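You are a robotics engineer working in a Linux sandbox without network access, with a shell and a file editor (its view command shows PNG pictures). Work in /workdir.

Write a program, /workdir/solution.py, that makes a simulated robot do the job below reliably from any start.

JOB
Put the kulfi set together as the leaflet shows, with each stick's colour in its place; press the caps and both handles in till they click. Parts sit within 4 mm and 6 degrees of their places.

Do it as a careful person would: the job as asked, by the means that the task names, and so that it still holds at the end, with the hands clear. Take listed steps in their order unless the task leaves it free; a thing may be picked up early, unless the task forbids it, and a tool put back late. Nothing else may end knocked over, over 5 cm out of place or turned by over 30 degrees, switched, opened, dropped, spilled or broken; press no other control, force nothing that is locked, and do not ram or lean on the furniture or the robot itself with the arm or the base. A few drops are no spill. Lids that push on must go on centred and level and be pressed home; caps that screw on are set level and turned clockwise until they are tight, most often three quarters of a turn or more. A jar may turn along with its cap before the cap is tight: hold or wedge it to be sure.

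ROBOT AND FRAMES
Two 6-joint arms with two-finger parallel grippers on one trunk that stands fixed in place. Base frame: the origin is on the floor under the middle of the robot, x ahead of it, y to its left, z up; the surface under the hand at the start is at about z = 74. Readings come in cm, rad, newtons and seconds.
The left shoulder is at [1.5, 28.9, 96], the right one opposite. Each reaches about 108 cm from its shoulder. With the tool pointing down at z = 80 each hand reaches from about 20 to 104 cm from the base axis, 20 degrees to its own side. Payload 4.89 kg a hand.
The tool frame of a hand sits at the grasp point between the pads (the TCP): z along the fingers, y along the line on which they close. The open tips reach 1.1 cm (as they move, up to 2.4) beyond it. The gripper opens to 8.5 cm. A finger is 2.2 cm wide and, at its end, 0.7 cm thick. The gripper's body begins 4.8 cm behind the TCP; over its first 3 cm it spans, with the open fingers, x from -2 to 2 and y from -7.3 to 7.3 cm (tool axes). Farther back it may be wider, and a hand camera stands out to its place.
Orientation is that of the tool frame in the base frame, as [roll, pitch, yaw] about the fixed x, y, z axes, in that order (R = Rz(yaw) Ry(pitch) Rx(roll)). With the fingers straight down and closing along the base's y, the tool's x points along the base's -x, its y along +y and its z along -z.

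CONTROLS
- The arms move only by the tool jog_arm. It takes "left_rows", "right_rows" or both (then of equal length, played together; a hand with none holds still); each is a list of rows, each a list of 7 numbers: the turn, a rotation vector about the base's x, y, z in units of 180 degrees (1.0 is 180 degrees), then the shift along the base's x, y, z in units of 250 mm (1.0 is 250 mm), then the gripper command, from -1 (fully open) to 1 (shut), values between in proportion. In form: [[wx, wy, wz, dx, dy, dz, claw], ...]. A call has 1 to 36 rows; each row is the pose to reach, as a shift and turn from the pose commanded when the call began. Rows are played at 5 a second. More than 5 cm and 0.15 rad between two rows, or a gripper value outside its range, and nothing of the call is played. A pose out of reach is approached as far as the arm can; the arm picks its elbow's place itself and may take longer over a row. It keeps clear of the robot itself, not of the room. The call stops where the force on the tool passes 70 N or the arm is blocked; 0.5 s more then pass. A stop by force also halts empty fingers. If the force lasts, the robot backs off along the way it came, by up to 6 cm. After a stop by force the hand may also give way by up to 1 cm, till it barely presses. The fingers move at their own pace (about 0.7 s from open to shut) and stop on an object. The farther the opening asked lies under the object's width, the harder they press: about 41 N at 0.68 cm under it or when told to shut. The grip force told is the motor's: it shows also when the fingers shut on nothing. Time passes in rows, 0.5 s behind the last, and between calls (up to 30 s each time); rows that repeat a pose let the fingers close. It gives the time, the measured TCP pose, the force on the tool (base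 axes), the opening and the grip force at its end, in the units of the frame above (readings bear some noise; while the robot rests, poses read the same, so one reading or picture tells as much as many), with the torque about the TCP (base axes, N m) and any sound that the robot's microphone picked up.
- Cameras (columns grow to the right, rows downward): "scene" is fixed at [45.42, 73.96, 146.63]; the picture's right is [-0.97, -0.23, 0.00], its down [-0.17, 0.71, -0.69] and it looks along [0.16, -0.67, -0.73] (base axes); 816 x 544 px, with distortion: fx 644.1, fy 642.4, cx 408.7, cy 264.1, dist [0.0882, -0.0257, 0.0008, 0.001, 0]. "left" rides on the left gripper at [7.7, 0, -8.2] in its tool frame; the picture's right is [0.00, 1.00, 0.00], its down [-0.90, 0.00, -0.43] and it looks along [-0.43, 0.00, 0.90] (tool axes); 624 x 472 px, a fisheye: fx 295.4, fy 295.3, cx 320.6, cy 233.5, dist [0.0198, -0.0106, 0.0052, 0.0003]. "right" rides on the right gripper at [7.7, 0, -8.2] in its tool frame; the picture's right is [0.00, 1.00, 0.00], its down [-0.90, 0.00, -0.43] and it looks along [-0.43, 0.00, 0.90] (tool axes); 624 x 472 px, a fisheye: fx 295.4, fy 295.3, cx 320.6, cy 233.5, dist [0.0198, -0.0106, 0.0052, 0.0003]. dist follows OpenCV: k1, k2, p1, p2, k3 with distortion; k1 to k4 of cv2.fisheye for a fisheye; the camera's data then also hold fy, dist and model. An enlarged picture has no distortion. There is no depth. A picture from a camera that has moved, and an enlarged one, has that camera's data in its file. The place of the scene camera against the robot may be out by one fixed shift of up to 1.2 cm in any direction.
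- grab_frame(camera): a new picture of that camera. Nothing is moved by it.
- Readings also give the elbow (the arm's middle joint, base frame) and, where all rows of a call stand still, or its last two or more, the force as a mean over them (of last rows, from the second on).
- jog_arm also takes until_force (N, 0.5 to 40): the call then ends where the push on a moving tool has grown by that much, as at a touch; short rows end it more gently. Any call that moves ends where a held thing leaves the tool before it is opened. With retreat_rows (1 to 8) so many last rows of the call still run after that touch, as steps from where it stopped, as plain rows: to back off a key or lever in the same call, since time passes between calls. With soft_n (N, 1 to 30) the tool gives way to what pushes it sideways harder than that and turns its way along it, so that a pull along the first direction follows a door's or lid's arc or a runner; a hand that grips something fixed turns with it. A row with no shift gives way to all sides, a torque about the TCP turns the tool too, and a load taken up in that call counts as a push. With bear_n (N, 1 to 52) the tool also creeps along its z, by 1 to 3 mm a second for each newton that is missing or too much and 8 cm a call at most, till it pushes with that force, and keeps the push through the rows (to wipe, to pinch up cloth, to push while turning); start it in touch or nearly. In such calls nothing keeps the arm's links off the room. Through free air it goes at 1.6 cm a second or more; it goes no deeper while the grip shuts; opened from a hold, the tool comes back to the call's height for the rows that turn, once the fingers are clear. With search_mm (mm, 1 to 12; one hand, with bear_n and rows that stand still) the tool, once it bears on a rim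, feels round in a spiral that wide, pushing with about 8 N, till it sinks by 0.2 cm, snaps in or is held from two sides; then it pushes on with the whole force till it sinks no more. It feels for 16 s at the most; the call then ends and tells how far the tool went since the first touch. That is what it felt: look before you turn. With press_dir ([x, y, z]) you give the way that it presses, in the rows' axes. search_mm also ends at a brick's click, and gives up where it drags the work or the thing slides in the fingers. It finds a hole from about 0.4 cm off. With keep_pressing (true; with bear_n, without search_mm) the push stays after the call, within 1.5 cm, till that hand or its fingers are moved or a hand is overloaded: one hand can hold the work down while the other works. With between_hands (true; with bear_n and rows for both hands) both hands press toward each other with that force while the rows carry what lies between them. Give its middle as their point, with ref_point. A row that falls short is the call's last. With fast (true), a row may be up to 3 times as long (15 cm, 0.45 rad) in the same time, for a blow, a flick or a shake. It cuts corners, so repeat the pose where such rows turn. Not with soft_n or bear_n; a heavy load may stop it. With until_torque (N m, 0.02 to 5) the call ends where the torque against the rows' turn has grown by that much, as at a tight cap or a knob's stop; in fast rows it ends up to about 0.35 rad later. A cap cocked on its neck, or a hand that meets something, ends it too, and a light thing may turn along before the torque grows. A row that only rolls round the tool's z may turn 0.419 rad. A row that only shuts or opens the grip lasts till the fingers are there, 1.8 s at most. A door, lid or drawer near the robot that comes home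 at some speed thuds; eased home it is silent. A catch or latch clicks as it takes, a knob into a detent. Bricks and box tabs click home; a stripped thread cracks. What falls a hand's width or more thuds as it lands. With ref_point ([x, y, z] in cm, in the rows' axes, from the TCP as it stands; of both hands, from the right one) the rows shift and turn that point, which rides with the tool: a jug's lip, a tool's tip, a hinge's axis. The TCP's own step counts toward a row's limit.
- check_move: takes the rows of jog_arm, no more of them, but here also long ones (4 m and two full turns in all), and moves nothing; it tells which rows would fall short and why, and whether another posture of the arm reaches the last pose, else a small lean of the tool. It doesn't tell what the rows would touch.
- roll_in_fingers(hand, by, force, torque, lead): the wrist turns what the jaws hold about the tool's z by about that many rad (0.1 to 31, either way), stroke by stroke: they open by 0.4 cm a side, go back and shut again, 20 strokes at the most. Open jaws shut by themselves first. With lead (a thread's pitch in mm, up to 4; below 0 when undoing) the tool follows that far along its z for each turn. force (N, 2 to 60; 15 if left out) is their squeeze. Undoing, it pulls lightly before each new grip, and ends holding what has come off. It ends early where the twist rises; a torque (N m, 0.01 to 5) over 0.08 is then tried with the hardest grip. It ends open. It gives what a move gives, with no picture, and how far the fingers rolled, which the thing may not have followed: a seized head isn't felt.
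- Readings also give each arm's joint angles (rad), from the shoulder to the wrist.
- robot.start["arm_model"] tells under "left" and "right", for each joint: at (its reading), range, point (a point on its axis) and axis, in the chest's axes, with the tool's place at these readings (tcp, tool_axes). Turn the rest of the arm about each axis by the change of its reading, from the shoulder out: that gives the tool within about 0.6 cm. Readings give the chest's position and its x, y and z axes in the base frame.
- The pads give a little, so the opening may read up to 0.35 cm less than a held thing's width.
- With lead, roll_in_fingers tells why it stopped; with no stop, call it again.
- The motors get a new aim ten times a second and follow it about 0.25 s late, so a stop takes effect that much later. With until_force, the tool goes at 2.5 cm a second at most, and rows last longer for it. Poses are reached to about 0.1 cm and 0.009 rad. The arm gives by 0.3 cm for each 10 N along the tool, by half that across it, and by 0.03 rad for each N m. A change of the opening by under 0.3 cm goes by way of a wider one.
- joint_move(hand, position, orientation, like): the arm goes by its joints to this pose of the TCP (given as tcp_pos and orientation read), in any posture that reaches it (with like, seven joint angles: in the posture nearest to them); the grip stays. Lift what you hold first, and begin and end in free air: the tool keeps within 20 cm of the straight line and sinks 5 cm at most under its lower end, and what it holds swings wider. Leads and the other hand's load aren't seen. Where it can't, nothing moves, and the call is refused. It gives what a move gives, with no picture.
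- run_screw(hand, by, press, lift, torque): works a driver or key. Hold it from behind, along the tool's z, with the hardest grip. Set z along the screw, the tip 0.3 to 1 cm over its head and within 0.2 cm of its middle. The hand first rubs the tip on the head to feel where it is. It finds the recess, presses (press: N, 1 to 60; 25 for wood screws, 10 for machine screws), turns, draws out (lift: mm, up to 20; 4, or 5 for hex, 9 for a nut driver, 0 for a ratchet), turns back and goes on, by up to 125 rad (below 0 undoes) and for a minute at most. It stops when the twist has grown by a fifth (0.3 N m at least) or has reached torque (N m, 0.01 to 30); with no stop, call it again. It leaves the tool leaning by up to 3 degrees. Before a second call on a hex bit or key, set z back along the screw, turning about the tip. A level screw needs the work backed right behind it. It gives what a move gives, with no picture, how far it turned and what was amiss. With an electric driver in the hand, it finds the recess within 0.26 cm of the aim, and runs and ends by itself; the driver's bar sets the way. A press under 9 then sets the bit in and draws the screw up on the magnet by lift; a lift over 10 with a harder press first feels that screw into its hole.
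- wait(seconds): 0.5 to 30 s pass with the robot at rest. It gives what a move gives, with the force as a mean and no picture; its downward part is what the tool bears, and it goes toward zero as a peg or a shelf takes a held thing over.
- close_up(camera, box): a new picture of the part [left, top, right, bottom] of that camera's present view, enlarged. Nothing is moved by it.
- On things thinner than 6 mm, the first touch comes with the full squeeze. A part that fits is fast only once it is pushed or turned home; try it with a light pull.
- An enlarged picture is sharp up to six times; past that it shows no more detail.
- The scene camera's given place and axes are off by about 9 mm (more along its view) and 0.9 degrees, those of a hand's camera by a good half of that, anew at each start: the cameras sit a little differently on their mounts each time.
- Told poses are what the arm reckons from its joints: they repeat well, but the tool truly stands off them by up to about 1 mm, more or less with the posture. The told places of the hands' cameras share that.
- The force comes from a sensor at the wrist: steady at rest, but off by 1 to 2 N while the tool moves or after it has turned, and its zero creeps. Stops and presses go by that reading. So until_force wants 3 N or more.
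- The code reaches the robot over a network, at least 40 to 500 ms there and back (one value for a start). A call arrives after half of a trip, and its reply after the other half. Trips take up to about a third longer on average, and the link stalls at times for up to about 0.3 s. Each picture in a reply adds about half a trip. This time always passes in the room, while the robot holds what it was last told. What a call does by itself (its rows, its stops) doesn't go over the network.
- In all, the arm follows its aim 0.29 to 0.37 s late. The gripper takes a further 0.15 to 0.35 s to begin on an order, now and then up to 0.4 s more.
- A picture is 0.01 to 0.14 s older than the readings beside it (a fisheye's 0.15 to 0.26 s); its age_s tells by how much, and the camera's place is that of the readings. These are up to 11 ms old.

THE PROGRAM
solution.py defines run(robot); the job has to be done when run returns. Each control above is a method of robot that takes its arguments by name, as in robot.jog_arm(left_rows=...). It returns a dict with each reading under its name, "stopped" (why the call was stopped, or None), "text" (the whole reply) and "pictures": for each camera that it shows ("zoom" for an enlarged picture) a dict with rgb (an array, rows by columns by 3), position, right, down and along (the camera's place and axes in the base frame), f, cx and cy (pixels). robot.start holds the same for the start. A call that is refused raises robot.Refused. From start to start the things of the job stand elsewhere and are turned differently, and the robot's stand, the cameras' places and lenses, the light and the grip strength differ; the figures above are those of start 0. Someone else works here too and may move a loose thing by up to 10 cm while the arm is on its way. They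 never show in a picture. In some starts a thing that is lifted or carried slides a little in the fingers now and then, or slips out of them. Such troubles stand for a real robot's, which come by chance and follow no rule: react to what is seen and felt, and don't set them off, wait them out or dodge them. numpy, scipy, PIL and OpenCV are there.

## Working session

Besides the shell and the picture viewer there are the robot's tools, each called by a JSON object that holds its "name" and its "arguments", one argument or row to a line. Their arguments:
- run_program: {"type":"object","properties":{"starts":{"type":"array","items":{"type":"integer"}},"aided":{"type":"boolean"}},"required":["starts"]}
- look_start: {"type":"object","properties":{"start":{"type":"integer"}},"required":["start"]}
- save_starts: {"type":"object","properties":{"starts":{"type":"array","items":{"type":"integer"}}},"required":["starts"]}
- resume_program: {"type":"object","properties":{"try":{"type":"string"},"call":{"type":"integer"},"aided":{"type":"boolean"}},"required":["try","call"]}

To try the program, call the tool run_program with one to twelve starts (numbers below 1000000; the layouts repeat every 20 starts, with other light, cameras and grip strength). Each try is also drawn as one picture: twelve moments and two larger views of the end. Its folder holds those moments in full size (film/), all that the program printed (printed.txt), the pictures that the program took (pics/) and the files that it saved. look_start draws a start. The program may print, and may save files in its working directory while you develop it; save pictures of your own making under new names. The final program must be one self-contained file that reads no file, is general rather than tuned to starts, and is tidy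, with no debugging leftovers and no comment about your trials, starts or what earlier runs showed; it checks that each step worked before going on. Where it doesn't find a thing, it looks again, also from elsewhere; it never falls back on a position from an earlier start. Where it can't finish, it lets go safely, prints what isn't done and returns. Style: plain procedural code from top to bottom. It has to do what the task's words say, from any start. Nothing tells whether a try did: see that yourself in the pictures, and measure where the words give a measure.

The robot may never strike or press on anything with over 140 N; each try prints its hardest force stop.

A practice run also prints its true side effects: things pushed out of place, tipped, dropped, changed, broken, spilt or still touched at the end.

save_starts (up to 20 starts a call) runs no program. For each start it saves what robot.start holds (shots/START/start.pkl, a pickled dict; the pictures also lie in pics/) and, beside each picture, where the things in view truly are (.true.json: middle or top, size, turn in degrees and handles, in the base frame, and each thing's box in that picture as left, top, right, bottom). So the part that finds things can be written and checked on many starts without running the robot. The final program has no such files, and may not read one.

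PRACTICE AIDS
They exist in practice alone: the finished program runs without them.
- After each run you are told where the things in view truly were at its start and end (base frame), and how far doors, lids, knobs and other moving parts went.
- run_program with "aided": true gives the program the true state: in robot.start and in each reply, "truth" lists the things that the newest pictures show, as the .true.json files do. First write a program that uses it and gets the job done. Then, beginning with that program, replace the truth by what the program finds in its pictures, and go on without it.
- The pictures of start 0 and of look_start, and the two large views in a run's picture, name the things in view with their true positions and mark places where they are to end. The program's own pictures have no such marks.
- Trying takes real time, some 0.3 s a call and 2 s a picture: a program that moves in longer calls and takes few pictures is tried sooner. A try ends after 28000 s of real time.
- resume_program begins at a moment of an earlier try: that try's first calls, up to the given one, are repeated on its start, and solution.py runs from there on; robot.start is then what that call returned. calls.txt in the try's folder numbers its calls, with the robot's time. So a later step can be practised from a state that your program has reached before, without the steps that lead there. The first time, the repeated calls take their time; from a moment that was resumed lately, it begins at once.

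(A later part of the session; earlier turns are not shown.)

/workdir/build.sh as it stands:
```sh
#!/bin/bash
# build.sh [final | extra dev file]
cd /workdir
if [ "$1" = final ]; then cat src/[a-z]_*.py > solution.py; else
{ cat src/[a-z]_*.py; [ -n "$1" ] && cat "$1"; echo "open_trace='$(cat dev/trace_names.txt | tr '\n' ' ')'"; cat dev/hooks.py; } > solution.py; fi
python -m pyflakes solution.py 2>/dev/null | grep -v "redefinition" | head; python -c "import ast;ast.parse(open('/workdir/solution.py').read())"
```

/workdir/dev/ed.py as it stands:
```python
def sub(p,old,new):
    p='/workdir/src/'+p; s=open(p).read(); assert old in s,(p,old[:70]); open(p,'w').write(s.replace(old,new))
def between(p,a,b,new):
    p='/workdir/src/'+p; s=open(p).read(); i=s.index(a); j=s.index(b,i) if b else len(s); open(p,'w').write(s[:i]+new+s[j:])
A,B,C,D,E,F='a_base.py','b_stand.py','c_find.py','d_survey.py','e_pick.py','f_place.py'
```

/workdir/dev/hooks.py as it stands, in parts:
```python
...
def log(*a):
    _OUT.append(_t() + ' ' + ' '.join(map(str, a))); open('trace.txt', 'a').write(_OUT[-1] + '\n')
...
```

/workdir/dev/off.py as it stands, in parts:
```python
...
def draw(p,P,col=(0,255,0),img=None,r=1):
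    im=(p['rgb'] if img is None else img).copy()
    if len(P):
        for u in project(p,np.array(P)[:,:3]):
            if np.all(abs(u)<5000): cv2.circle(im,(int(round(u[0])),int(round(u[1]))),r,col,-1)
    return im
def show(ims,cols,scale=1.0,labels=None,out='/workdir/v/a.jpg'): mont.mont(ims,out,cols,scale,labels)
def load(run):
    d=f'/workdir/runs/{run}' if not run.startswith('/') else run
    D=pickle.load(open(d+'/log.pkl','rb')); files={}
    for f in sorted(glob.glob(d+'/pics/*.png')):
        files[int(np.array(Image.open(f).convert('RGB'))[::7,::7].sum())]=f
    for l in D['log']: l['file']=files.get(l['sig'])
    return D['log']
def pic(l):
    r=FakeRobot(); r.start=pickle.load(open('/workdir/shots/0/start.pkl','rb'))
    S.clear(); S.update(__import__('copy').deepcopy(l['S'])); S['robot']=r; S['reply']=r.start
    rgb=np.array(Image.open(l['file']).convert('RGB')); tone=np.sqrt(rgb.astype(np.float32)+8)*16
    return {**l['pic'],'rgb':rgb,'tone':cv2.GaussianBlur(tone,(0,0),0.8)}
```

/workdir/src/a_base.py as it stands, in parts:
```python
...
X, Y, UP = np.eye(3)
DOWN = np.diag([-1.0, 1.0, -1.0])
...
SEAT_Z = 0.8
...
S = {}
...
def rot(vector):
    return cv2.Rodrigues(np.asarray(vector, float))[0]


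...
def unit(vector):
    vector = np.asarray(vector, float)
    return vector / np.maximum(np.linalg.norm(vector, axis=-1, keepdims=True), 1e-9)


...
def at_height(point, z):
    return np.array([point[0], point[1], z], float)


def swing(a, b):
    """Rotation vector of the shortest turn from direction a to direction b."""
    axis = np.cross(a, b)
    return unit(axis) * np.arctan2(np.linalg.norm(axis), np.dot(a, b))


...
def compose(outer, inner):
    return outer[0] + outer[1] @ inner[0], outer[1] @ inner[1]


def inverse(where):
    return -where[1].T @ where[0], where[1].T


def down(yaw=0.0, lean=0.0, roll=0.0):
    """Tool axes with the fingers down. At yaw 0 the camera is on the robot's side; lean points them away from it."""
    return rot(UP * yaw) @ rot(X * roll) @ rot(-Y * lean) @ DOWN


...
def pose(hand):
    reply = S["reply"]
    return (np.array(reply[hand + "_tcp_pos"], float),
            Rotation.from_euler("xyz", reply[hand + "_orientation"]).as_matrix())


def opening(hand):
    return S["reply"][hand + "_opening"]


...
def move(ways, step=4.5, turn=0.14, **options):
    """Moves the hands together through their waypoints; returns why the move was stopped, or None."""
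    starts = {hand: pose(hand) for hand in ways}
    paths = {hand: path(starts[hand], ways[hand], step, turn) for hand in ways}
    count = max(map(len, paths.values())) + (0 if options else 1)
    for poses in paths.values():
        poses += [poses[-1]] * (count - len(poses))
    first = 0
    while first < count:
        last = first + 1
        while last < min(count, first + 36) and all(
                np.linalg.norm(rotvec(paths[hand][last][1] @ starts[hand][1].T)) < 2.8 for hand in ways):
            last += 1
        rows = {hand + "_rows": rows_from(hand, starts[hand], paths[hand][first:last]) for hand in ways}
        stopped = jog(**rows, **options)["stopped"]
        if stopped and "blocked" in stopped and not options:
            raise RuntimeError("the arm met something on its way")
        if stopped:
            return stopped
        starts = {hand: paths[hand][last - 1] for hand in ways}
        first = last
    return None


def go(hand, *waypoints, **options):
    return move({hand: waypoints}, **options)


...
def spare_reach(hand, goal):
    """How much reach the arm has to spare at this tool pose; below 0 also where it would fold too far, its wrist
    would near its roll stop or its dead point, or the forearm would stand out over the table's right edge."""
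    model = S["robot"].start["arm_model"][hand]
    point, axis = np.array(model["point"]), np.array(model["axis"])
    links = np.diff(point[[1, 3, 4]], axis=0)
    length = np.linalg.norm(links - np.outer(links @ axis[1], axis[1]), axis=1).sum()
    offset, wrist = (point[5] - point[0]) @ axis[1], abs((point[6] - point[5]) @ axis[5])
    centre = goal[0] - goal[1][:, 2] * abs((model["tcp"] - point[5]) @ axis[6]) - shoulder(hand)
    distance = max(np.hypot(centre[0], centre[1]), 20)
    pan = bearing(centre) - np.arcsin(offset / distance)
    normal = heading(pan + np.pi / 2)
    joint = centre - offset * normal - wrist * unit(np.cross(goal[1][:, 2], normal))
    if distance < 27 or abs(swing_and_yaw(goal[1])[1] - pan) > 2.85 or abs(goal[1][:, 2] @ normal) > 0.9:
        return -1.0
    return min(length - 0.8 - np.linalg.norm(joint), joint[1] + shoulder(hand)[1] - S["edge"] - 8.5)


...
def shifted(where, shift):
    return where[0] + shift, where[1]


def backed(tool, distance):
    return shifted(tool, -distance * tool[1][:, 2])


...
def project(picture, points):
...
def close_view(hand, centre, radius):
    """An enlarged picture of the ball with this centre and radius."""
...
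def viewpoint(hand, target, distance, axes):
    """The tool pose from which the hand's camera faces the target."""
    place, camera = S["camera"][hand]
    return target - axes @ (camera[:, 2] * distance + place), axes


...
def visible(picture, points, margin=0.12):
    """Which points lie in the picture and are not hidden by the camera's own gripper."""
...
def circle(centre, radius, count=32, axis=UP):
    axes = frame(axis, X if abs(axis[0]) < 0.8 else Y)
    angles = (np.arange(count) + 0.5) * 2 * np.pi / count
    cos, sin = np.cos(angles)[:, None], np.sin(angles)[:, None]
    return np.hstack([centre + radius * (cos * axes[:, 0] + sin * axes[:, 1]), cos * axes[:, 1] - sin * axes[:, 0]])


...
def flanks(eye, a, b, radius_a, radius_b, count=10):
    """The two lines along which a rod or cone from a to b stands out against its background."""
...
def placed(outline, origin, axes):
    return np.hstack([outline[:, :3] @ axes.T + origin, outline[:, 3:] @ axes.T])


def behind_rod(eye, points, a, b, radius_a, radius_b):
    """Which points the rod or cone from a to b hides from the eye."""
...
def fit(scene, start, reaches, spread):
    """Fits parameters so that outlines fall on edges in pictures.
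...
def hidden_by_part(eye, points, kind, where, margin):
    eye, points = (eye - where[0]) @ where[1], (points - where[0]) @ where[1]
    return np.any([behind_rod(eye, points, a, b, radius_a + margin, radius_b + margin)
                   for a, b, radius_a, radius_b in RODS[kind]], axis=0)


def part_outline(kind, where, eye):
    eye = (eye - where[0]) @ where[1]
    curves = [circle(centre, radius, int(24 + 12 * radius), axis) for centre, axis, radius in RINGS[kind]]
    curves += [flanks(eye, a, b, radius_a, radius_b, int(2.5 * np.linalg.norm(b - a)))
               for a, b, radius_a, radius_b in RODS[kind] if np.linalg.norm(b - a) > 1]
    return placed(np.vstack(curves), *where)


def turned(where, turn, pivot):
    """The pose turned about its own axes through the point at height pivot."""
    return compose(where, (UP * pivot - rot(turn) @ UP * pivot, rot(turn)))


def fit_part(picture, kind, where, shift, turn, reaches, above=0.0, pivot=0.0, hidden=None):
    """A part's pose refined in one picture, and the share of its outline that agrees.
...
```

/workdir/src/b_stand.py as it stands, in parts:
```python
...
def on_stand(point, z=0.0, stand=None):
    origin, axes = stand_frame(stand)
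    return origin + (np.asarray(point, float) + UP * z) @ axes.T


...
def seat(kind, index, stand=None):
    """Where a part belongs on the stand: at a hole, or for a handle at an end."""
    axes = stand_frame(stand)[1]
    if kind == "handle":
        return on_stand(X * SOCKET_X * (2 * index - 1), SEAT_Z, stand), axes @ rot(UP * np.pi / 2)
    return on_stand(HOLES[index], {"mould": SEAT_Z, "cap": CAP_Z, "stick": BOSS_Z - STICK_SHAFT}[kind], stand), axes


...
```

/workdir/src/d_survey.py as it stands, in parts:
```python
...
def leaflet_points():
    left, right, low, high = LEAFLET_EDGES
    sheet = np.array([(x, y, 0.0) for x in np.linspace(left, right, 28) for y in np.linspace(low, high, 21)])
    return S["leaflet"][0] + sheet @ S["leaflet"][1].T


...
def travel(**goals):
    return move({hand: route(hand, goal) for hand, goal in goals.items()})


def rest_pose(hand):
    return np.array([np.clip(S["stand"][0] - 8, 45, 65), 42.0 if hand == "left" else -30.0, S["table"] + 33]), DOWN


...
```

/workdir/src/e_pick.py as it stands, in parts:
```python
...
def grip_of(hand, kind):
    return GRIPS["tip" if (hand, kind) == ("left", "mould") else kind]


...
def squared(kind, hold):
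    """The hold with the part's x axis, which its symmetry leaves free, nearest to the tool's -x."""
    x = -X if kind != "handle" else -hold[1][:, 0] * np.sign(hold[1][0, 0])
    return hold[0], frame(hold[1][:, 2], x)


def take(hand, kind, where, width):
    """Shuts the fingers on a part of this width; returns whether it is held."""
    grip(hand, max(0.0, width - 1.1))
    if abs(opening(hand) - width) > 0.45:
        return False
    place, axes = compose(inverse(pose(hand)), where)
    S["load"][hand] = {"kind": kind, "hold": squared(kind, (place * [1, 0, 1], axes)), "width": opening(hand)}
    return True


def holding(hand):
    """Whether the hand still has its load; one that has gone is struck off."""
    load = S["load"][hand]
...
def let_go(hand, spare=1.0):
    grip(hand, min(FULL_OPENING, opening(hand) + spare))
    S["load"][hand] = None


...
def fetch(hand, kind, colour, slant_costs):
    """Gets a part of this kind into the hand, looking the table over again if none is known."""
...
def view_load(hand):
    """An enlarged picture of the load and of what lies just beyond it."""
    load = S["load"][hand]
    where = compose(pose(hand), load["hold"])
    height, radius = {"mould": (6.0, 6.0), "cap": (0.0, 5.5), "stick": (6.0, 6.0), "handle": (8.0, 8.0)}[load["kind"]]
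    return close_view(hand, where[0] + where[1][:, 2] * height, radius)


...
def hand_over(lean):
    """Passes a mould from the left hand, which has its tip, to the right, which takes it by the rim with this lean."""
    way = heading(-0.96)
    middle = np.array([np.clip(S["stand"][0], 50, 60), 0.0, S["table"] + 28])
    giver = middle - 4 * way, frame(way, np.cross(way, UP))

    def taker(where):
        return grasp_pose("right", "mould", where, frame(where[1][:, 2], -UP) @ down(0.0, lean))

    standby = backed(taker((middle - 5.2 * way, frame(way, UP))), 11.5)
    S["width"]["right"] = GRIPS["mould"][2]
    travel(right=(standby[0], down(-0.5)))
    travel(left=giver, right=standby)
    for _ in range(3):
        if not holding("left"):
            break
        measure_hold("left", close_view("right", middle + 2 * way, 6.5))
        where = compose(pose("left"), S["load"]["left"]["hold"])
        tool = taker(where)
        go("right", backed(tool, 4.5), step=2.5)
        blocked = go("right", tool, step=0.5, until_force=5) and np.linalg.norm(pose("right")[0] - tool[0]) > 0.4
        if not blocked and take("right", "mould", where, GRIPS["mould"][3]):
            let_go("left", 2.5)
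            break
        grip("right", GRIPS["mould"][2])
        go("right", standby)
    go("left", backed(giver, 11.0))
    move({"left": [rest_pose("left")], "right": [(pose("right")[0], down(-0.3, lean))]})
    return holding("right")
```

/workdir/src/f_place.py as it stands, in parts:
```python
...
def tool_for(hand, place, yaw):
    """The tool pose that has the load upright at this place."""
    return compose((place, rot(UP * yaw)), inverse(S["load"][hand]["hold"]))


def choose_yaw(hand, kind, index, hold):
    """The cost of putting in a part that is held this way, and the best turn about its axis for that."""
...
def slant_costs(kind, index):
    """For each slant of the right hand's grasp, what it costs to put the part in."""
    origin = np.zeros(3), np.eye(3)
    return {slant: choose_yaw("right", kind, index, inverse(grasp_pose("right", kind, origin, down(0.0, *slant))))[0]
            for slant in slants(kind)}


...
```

```bash
cd /workdir && cat > dev/t14.py <<'E'
exec(open('/workdir/dev/off.py').read())
def big(p,k=2):
    b={**p,'rgb':cv2.resize(p['rgb'],None,fx=k,fy=k,interpolation=cv2.INTER_CUBIC),'f':p['f']*k,'cx':p['cx']*k+(k-1)/2,'cy':p['cy']*k+(k-1)/2}; b.pop('fy',None); return b
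ims=[]
for run,t in (('010_start1',657),('010_start1',780),('010_start2',593),('010_start2',702)):
    L=load(run)
    k=[i for i,l in enumerate(L) if abs(l['time']-t)<1.5 and 'view_load' in l['who']][0]
    p=pic(L[k]); S['reply']={**S['reply'],**L[k]['reply']}
    w=compose(p['tool'],S['load']['right']['hold'])
    w2,sh=fit_part(p,'stick',w,(0.2,0.05,0.1),(0.01,0.04,0),(0.4,0.25,0.15,0.1),pivot=9.1)
    print(run,k,sh,compose(inverse(p['tool']),w2)[0],S['mount']['right'])
    o=part_outline('stick',w2,p['eye']); o=o[visible(p,o[:,:3])&~hidden_by_part(p['eye'],o[:,:3],'stick',w2,-0.015)]
    b=big(p); im=draw(b,o,r=1); u=int(project(b,w2[0]+w2[1][:,2]*9)[0,0])
    ims.append(np.clip((im[150:1150,u-190:u+190]/255.)**0.7*255,0,255).astype(np.uint8))
show(ims,4,1.0)
E
python3 dev/t14.py
```

```text
010_start1 86 0.5129430294036865 [ 1.536 -0.144  9.994] [-0.159 -0.11  -0.304  0.009 -0.003 -0.013]
010_start1 104 0.4956223964691162 [ 0.295 -0.185 10.106] [-0.159 -0.11  -0.304  0.009 -0.003 -0.013]
010_start2 86 0.47825106978416443 [ 0.329  0.184 10.127] [ 0.187  0.097  0.565  0.002 -0.008  0.005]
010_start2 104 0.4806317985057831 [ 0.34   0.171 10.119] [ 0.187  0.097  0.565  0.002 -0.008  0.005]
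```

View /workdir/v/a.jpg

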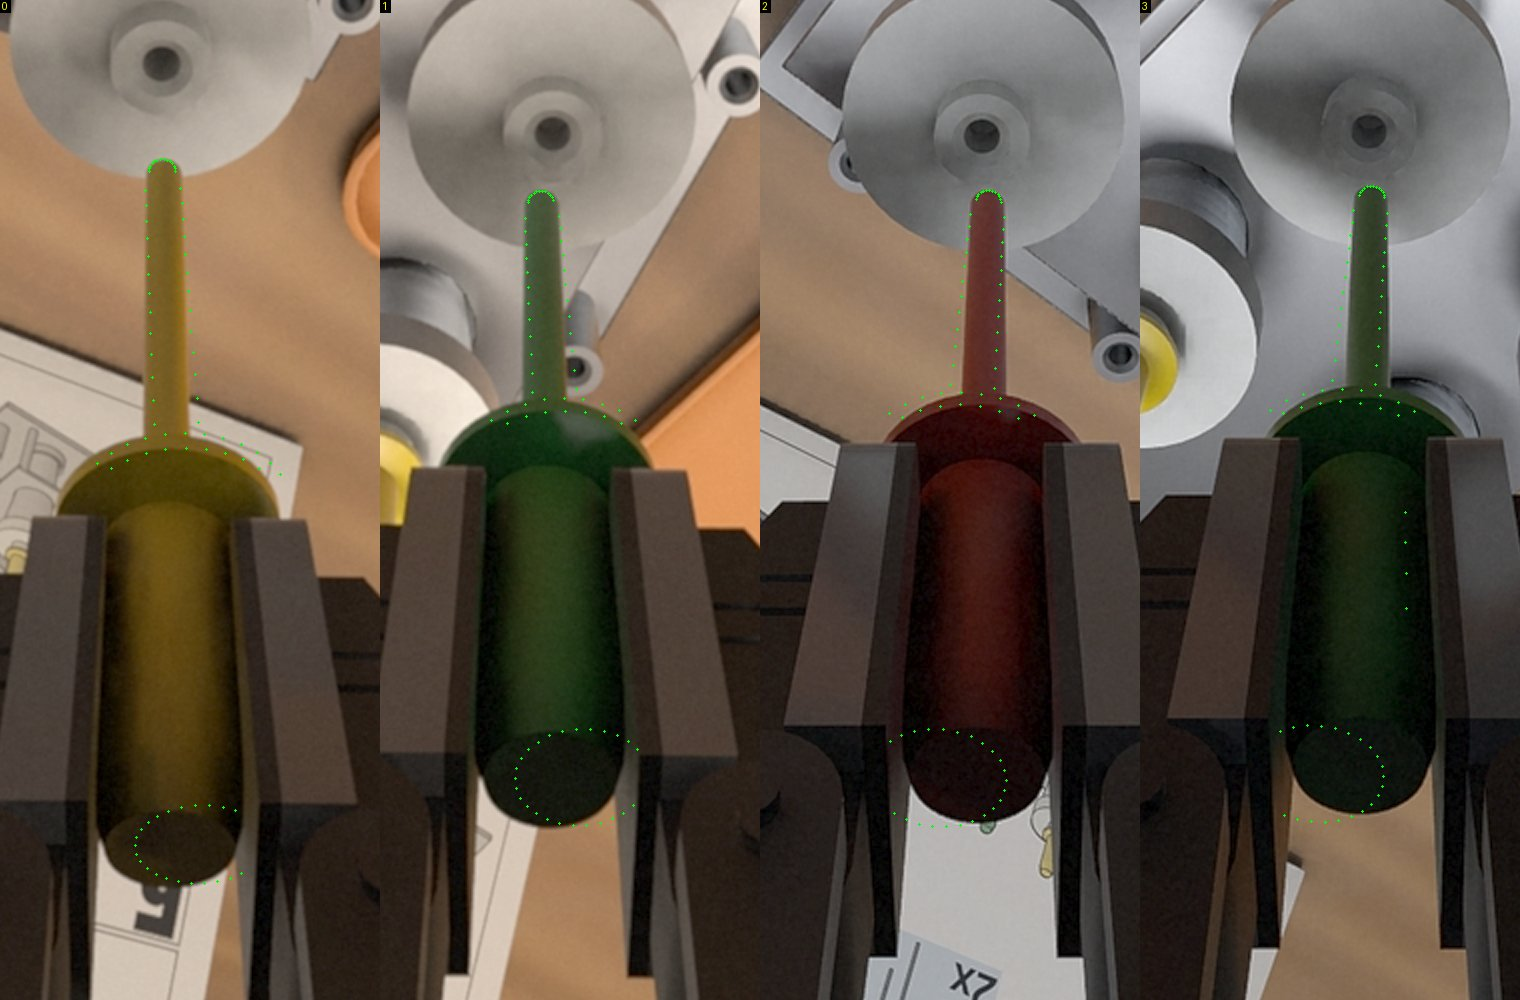

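```bash
cd /workdir && cat > dev/t13.py <<'E'
exec(open('/workdir/dev/off.py').read())
for run in ('010_start0','010_start4','010_start7','010_start2','010_start1','010_start17'):
    D=pickle.load(open(f'/workdir/runs/{run}/log.pkl','rb')); S.update(D['S']); P=leaflet_points().reshape(28,21,3)
    print(run,S['stand'],P[0,0].round(),P[-1,0].round(),P[0,-1].round(),P[-1,-1].round(),S['trays'],S['plan'])
E
python3 dev/t13.py; grep -h "survey" runs/010_start17/trace.txt | head -3 | cut -c1-400
```

```text
010_start0 [58.897  2.846 -1.545] [86. 29. 74.] [ 86. -13.  74.] [102.  29. 100.] [101. -13. 100.] {'right': array([ 59.424, -27.16 ,   0.   ]), 'left': array([62.19 , 34.407,  0.06 ])} ['red', 'yellow', 'green', 'green', 'red', 'yellow']
010_start4 [49.24  -0.851 -2.605] [77. 16. 75.] [ 87. -24.  74.] [ 92.  20. 101.] [102. -21. 100.] {'right': array([ 54.612, -32.084,   0.   ]), 'left': array([57.989, 29.861,  0.09 ])} ['red', 'yellow', 'green', 'green', 'red', 'yellow']
010_start7 [64.956 -7.593 -1.578] [87. 14. 74.] [ 95. -27.  74.] [101.  17. 101.] [109. -24. 101.] {'right': array([ 64.084, -37.274,   0.   ]), 'left': array([65.886, 23.878, -0.12 ])} ['red', 'yellow', 'green', 'green', 'red', 'yellow']
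010_start2 [64.928  6.527  3.054] [84. 21. 74.] [ 86. -20.  74.] [ 99.  22. 101.] [101. -19. 100.] {'right': array([ 59.09 , -27.202,   0.   ]), 'left': array([60.537, 36.212, -0.12 ])} ['red', 'yellow', 'green', 'green', 'red', 'yellow']
010_start1 [79.883  3.245  1.76 ] [94. 23. 74.] [100. -18.  74.] [109.  25. 101.] [115. -16. 100.] {'right': array([ 69.6  , -27.488,   0.   ]), 'left': array([71.977, 35.12 , -0.09 ])} ['red', 'yellow', 'green', 'green', 'red', 'yellow']
010_start17 [77.3   -1.101 -1.627] [100.  16.  74.] [102. -26.  74.] [115.  16. 101.] [117. -25. 100.] {'right': array([ 73.289, -36.007,   0.03 ]), 'left': array([74.521, 28.557,  0.   ])} ['red', 'yellow', 'green', 'green', 'red', 'yellow']
[44 #30] survey (right 0) -> None [('c ', 78.5, -23.4), ('sg', 68.1, -24.8), ('sr', 68.2, -30.4), ('h ', 66.0, -47.0), ('h ', 65.8, -41.5), ('sg', 62.2, -36.1), ('sy', 61.7, -24.8), ('sr', 62.0, -30.6), ('c ', 75.4, -37.5), ('c ', 91.9, -31.4), ('c ', 105.2, -32.2), ('c ', 84.3, -41.6), ('sy', 68.6, -35.9), ('c ', 92.7, -3.5)]
[53 #36] survey (left 0) -> None [('c ', 78.5, -23.4), ('sg', 68.1, -24.8), ('sr', 68.2, -30.4), ('h ', 66.0, -47.0), ('h ', 65.8, -41.5), ('sg', 62.2, -36.1), ('sy', 61.7, -24.8), ('sr', 62.0, -30.6), ('c ', 75.4, -37.5), ('c ', 91.9, -31.4), ('c ', 105.2, -32.2), ('c ', 84.3, -41.6), ('sy', 68.6, -35.9), ('c ', 92.7, -3.5), ('m ', 74.4, 37.9), ('m ', 64.3, 37.8), ('m ', 64.4, 19.8), ('m ', 74.4,
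[544 #310] survey (right 1) -> None [('sy', 61.5, -25.0), ('h ', 65.8, -41.5), ('sg', 62.2, -36.1), ('h ', 66.2, -47.0), ('c ', 78.6, -23.3), ('sr', 68.4, -30.3), ('sy', 68.5, -35.8), ('sg', 68.1, -24.7), ('sr', 61.9, -30.6)]
```

```bash
cd /workdir && cat > /tmp/e.py <<'E'
exec(open('/workdir/dev/ed.py').read())
sub(A,'S["edge"] - 8.5)','S["edge"] - 7.0)')
sub(A,'''        if stopped and "blocked" in stopped and not options:
            raise RuntimeError("the arm met something on its way")
''','''        if stopped and not options:
            raise RuntimeError(stopped)
''')
sub(E,'''    place, axes = compose(inverse(pose(hand)), where)
    S["load"][hand] = {"kind": kind, "hold": squared(kind, (place * [1, 0, 1], axes)), "width": opening(hand)}
''','''    place, axes = compose(inverse(pose(hand)), where)
    height = grip_of(hand, kind)[0]
    middle = (place + axes[:, 2] * height) * [1, 0, 1]
    along = axes[:, 0 if kind == "handle" else 2]
    axes = rot(swing(along, unit(along * [1, 0, 1]))) @ axes
    S["load"][hand] = {"kind": kind, "hold": squared(kind, (middle - axes[:, 2] * height, axes)), "width": opening(hand)}
''')
sub(E,'''np.array([np.clip(S["stand"][0], 50, 60), 0.0, S["table"] + 28])''','''np.array([58.0, 0.0, S["table"] + 28])''')
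sub(E,'backed(giver, 11.0)','backed(giver, 9.0)')
E
python3 /tmp/e.py; cat > dev/run_handle.py <<'E'


def assemble():
    for end in (0, 1):
        costs = slant_costs("handle", end)
        if not fetch("right", "handle", None, costs): return "fetch"
        p = pose("right")
        view_load("right")
        go("right", (at_height(p[0], 103), p[1])); view_load("right")
        tool = np.array([58.0, -6.0, 108.0]), down(0.0 if end == 0 else 0.7)
        travel(right=tool); view_load("right")
        w = compose(pose("right"), S["load"]["right"]["hold"])
        c = w[0] + UP * 6
        for d, r in ((20, 8.0), (14, 3.0)):
            travel(left=viewpoint("left", c, 24, down(-1.57, 0.9)))
            close_view("left", c, 8.0)
            close_view("left", w[0] + w[1][:, 0] * 4 + UP, 2.0)
            close_view("left", w[0] + w[1][:, 0] * 3 + UP * 11, 2.0)
            break
        travel(left=rest_pose("left"))
        yaw = choose_yaw("right", "handle", end, S["load"]["right"]["hold"])[1]
        place = seat("handle", end)[0]
        out = unit(place - on_stand(np.zeros(3), SEAT_Z))
        travel(right=tool_for("right", place + UP * 6 + out * 3, yaw)); view_load("right")
        w = compose(pose("right"), S["load"]["right"]["hold"])
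        close_view("right", w[0] + (w[1][:, 0] * 4) * np.sign(w[1][:, 0] @ pose("right")[1][:, 0]), 3.0)
        go("right", tool_for("right", place + UP * 6, yaw)); view_load("right")
        if end == 0:
            travel(right=(np.array([50.0, -10, 88]), DOWN)); let_go("right", 3); go("right", backed(pose("right"), 10))
    return None
E
./build.sh dev/run_handle.py
```

```text
(no output)
```

{"name": "run_program", "arguments": {
  "starts": [0,2,9]
}}

```text
start 0: the program ran to its end; ended at 155 s after 82 calls; force stops 0; side effects: ku bail is still touched; picture: runs/011_start0/film.png
truly, at the start (base frame, cm): kulfi stand middle [59.1, 2.9, 76.8], turned -88.0 degrees; kulfi mould middle [51.2, 42.9, 79.0], turned -87.0 degrees; kulfi stick middle [54.6, -21.1, 79.7], turned -90.0 degrees; kulfi mould middle [51.8, 33.9, 79.0], turned -87.0 degrees; kulfi stick middle [48.1, -15.4, 79.7], turned -90.0 degrees; kulfi mould middle [52.3, 24.9, 79.0], turned -87.0 degrees; kulfi stick middle [48.2, -26.5, 79.7], turned -90.0 degrees; kulfi mould middle [61.2, 43.5, 79.0], turned -87.0 degrees; kulfi stick middle [54.7, -15.4, 79.7], turned -90.0 degrees; kulfi mould middle [61.8, 34.5, 79.0], turned -87.0 degrees; kulfi stick middle [48.2, -21.0, 79.7], turned -90.0 degrees; kulfi mould middle [62.3, 25.5, 79.0], turned -87.0 degrees; kulfi stick middle [54.6, -26.6, 79.7], turned -90.0 degrees; mould cap middle [82.1, -35.1, 75.0], turned -26.0 degrees; mould cap middle [63.1, -27.0, 75.4], turned -90.0 degrees; mould cap middle [62.7, -38.6, 75.4], turned 14.0 degrees
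truly, at the end (base frame, cm): kulfi stand middle [59.1, 2.9, 76.8], turned -88.0 degrees; kulfi mould middle [51.2, 42.9, 79.0], turned -87.0 degrees; kulfi stick middle [54.6, -21.1, 79.7], turned -90.0 degrees; kulfi mould middle [51.8, 33.9, 79.0], turned -87.0 degrees; kulfi stick middle [48.1, -15.5, 79.7], turned -90.0 degrees; kulfi mould middle [52.3, 24.9, 79.0], turned -87.0 degrees; kulfi stick middle [48.2, -26.5, 79.7], turned -90.0 degrees; kulfi mould middle [61.2, 43.5, 79.0], turned -87.0 degrees; kulfi stick middle [54.5, -15.6, 79.7], turned -90.0 degrees; kulfi mould middle [61.8, 34.5, 79.0], turned -87.0 degrees; kulfi stick middle [48.2, -21.0, 79.7], turned -90.0 degrees; kulfi mould middle [62.3, 25.5, 79.0], turned -87.0 degrees; kulfi stick middle [54.6, -26.6, 79.7], turned -90.0 degrees; mould cap middle [82.1, -35.1, 75.0], turned -26.0 degrees; mould cap middle [63.1, -27.0, 75.4], turned -90.0 degrees; mould cap middle [62.7, -38.6, 75.4], turned 14.0 degrees
The kulfi set is put together.
END sim 155 real 200 cpu 9 pics 39 [0, 0, 0, 0, 0, 0] []

start 2: the program ran to its end; ended at 127 s after 83 calls; force stops 0; side effects: ku bail is still touched; picture: runs/011_start2/film.png
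truly, at the start (base frame, cm): kulfi stand middle [65.1, 6.4, 76.8], turned 175.0 degrees; kulfi mould middle [51.3, 46.1, 79.0], turned -96.0 degrees; kulfi stick middle [54.6, -21.1, 79.7], turned -90.0 degrees; kulfi mould middle [50.4, 37.1, 79.0], turned -96.0 degrees; kulfi stick middle [48.1, -15.4, 79.7], turned -90.0 degrees; kulfi mould middle [49.5, 28.2, 79.0], turned -96.0 degrees; kulfi stick middle [48.2, -26.5, 79.7], turned -90.0 degrees; kulfi mould middle [61.2, 45.1, 79.0], turned -96.0 degrees; kulfi stick middle [54.6, -15.4, 79.7], turned -90.0 degrees; kulfi mould middle [60.3, 36.1, 79.0], turned -96.0 degrees; kulfi stick middle [48.2, -21.0, 79.7], turned -90.0 degrees; kulfi mould middle [59.5, 27.2, 79.0], turned -96.0 degrees; kulfi stick middle [54.6, -26.6, 79.7], turned -90.0 degrees; mould cap middle [72.6, -7.0, 75.0], turned -70.0 degrees; mould cap middle [43.3, -5.4, 75.0], turned 38.0 degrees; mould cap middle [61.1, -33.9, 75.4], turned 71.0 degrees
truly, at the end (base frame, cm): kulfi stand middle [65.1, 6.4, 76.8], turned 175.0 degrees; kulfi mould middle [51.3, 46.1, 79.0], turned -96.0 degrees; kulfi stick middle [54.5, -21.1, 79.7], turned -90.0 degrees; kulfi mould middle [50.4, 37.1, 79.0], turned -96.0 degrees; kulfi stick middle [48.1, -15.6, 79.7], turned -90.0 degrees; kulfi mould middle [49.5, 28.2, 79.0], turned -96.0 degrees; kulfi stick middle [48.2, -26.5, 79.7], turned -90.0 degrees; kulfi mould middle [61.2, 45.1, 79.0], turned -96.0 degrees; kulfi stick middle [54.6, -15.5, 79.7], turned -90.0 degrees; kulfi mould middle [60.3, 36.1, 79.0], turned -96.0 degrees; kulfi stick middle [48.2, -21.0, 79.7], turned -90.0 degrees; kulfi mould middle [59.5, 27.2, 79.0], turned -96.0 degrees; kulfi stick middle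 [54.6, -26.6, 79.7], turned -90.0 degrees; mould cap middle [72.6, -7.0, 75.0], turned -70.0 degrees; mould cap middle [43.3, -5.4, 75.0], turned 38.0 degrees; mould cap middle [61.1, -33.9, 75.4], turned 71.0 degrees
The kulfi set is put together.
END sim 127 real 185 cpu 8 pics 40 [0, 0, 0, 0, 0, 0] []

start 9: the program ran to its end; ended at 148 s after 82 calls; force stops 0; side effects: ku bail on the floor; ku bail is still touched; picture: runs/011_start9/film.png
truly, at the start (base frame, cm): kulfi stand middle [74.5, 6.7, 76.8], turned -179.0 degrees; kulfi mould middle [60.3, 45.4, 79.0], turned -89.0 degrees; kulfi stick middle [64.6, -21.1, 79.7], turned -90.0 degrees; kulfi mould middle [60.4, 36.4, 79.0], turned -89.0 degrees; kulfi stick middle [58.1, -15.4, 79.7], turned -90.0 degrees; kulfi mould middle [60.6, 27.4, 79.0], turned -89.0 degrees; kulfi stick middle [58.2, -26.5, 79.7], turned -90.0 degrees; kulfi mould middle [70.3, 45.6, 79.0], turned -89.0 degrees; kulfi stick middle [64.6, -15.4, 79.7], turned -90.0 degrees; kulfi mould middle [70.4, 36.6, 79.0], turned -89.0 degrees; kulfi stick middle [58.2, -21.0, 79.7], turned -90.0 degrees; kulfi mould middle [70.6, 27.6, 79.0], turned -89.0 degrees; kulfi stick middle [64.6, -26.6, 79.7], turned -90.0 degrees; mould cap middle [55.2, -2.8, 75.0], turned 10.0 degrees; mould cap middle [94.1, -31.2, 75.0], turned -138.0 degrees; mould cap middle [78.2, -49.8, 75.0], turned -89.0 degrees
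truly, at the end (base frame, cm): kulfi stand middle [74.5, 6.7, 76.8], turned -179.0 degrees; kulfi mould middle [60.3, 45.4, 79.0], turned -89.0 degrees; kulfi stick middle [64.6, -21.1, 79.7], turned -90.0 degrees; kulfi mould middle [60.4, 36.4, 79.0], turned -89.0 degrees; kulfi stick middle [58.1, -15.4, 79.7], turned -90.0 degrees; kulfi mould middle [60.6, 27.4, 79.0], turned -89.0 degrees; kulfi stick middle [58.2, -26.5, 79.7], turned -90.0 degrees; kulfi mould middle [70.3, 45.6, 79.0], turned -89.0 degrees; kulfi stick middle [64.6, -15.4, 79.7], turned -90.0 degrees; kulfi mould middle [70.4, 36.6, 79.0], turned -89.0 degrees; kulfi stick middle [58.2, -21.0, 79.7], turned -90.0 degrees; kulfi mould middle [70.6, 27.6, 79.0], turned -89.0 degrees; kulfi stick middle [64.6, -26.6, 79.7], turned -90.0 degrees; mould cap middle [55.2, -2.8, 75.0], turned 10.0 degrees; mould cap middle [94.1, -31.2, 75.0], turned -138.0 degrees; mould cap middle [78.2, -49.8, 75.0], turned -89.0 degrees
The kulfi set is put together.
END sim 148 real 202 cpu 8 pics 39 [0, 0, 0, 0, 0, 0] []
```

```bash
cd /workdir && cat > dev/t11.py <<'E'
exec(open('/workdir/dev/off.py').read())
L=load('011_start0')
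ks=[i for i,l in enumerate(L) if l['S']['load']['right']]
print([(k,L[k]['pic']['hand']) for k in ks])
ims=[pic(L[k])['rgb'] for k in ks[:9]]
show(ims,3,0.8)
E
python3 dev/t11.py
```

```text
[(20, 'right'), (21, 'right'), (22, 'right'), (23, 'left'), (24, 'left'), (25, 'left'), (26, 'right'), (27, 'right'), (28, 'right'), (30, 'right'), (31, 'right'), (32, 'right'), (33, 'left'), (34, 'left'), (35, 'left'), (36, 'right'), (37, 'right'), (38, 'right')]
```

View /workdir/v/a.jpg

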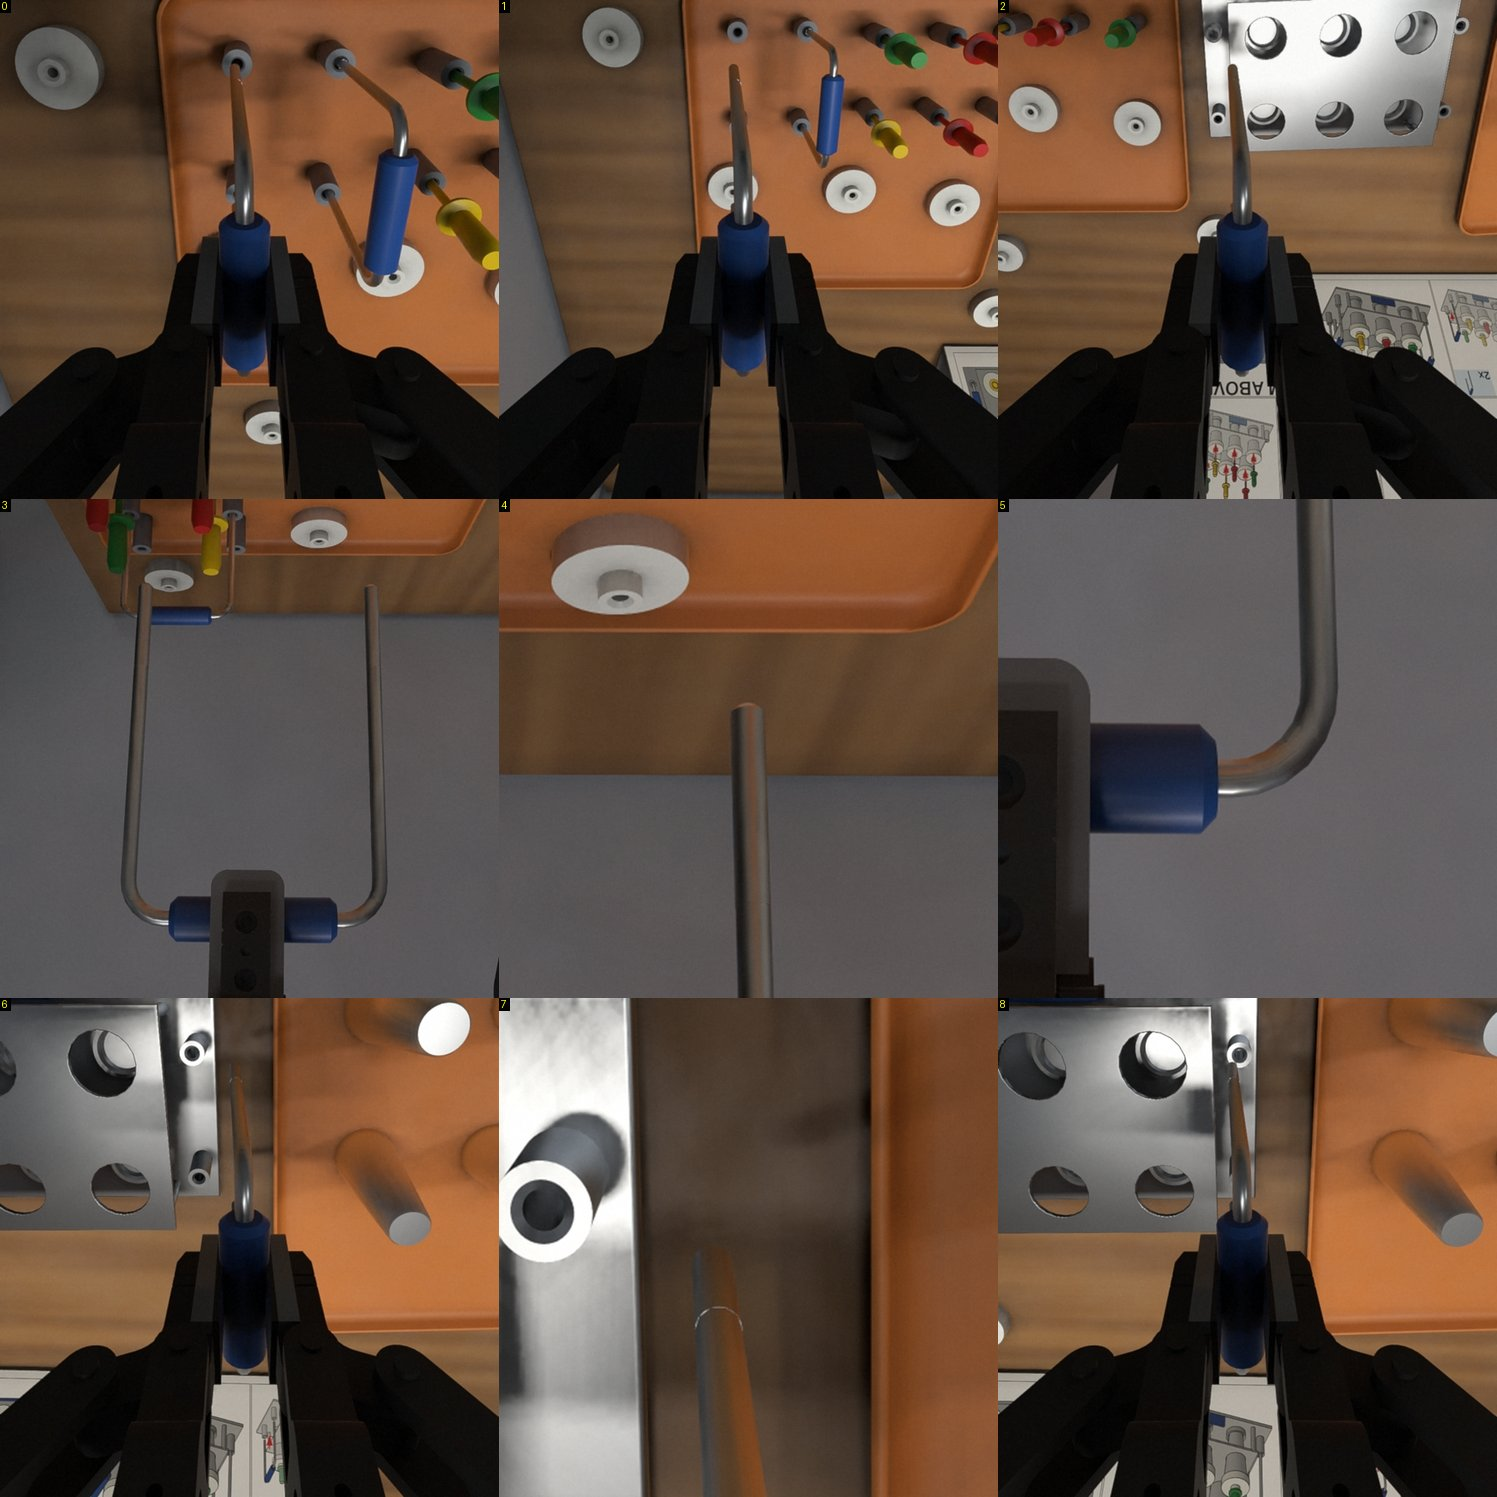

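```bash
cd /workdir && cat > dev/t15.py <<'E'
exec(open('/workdir/dev/off.py').read())
def model(d,eye):
    half,cham,rend,r,legx,legr,H,tipr=d
    c=[]
    for s in (-1,1):
        c+=[circle(H*UP+s*half*X,rend,30,X),circle(H*UP+s*(half-cham)*X,r,30,X),circle(s*legx*X,tipr,24),flanks(eye,s*legx*X+0.2*UP,s*legx*X+10.2*UP,legr,legr,40)]
    c.append(flanks(eye,H*UP-(half-cham)*X,H*UP+(half-cham)*X,r,r,24))
    return np.vstack(c)
for run in ('011_start0','011_start2','011_start9'):
  L=load(run)
  for k0 in [i for i,l in enumerate(L) if l['S']['load']['right'] and l['pic']['hand']=='left'][::3]:
    ps=[pic(L[k]) for k in range(k0,k0+3)]; S['reply']={**S['reply'],**L[k0]['reply']}
    tool=pose('right'); w=compose(tool,S['load']['right']['hold'])
    w=turned(w,X*0.05*np.sign(w[1][:,0]@tool[1][:,0])*-1*0,11.5)
    d0=[2.5,0.2,0.5,0.7,4.0,0.25,11.5,0.18]
    def posed(x): return turned(shifted(w,w[1]@x[:3]),x[3:6],11.5)
    def scene(x,m=False):
        q=posed(x); out=[]
        for p in ps:
            eye=(p['eye']-q[0])@q[1]; o=model(x[6:],eye); P=placed(o,*q)
            if m:
                H=x[12]; h=x[6]; hid=behind_rod(eye,o[:,:3],H*UP-(h-x[7])*X,H*UP+(h-x[7])*X,.68,.68)|((abs(o[:,0])<1.3)&(o[:,2]>9))
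                for s in(-1,1): hid|=behind_rod(eye,o[:,:3],s*4*X+0.05*UP,s*4*X+10*UP,.23,.23)|behind_rod(eye,o[:,:3],H*UP+s*(h-x[7])*X,H*UP+s*h*X,.68,.48)
                out.append(visible(p,P[:,:3])&~hid)
            else: out.append((p,P))
        return out
    x,sh=fit(scene,[0]*6+d0,(0.5,0.3,0.2,0.1,0.06,0.05,0.05),[.3,.1,.3,.06,.03,.01,.1,.1,.1,.05,.0,.05,.2,.05])
    print(run,k0,np.round(sh,2),x[:6],x[6:])
E
python3 dev/t15.py
```

```text
011_start0 23 [0.9  1.   0.83] [ 0.139  0.027  0.165 -0.033 -0.003  0.001] [ 2.593  0.196  0.487  0.689  4.     0.247 11.484  0.169]
011_start0 33 [0.52 0.47 0.89] [ 0.258 -0.017  0.224  0.026  0.018 -0.001] [ 2.469  0.208  0.497  0.697  4.     0.239 11.473  0.18 ]
011_start2 24 [0.9  1.   0.85] [ 0.113  0.113  0.219 -0.065 -0.     0.003] [ 2.595  0.192  0.483  0.69   4.     0.242 11.487  0.173]
011_start2 34 [0.84 1.   0.87] [ 0.285  0.014  0.197 -0.059 -0.002 -0.009] [ 2.589  0.205  0.499  0.7    4.     0.235 11.515  0.17 ]
011_start9 23 [0.82 0.85 0.85] [ 0.005  0.108 -0.072 -0.059 -0.006 -0.001] [ 2.599  0.191  0.487  0.687  4.     0.244 11.764  0.198]
011_start9 33 [0.47 0.69 0.82] [ 0.096  0.078 -0.066  0.027 -0.004 -0.005] [ 2.604  0.204  0.497  0.696  4.     0.246 11.735  0.19 ]
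```

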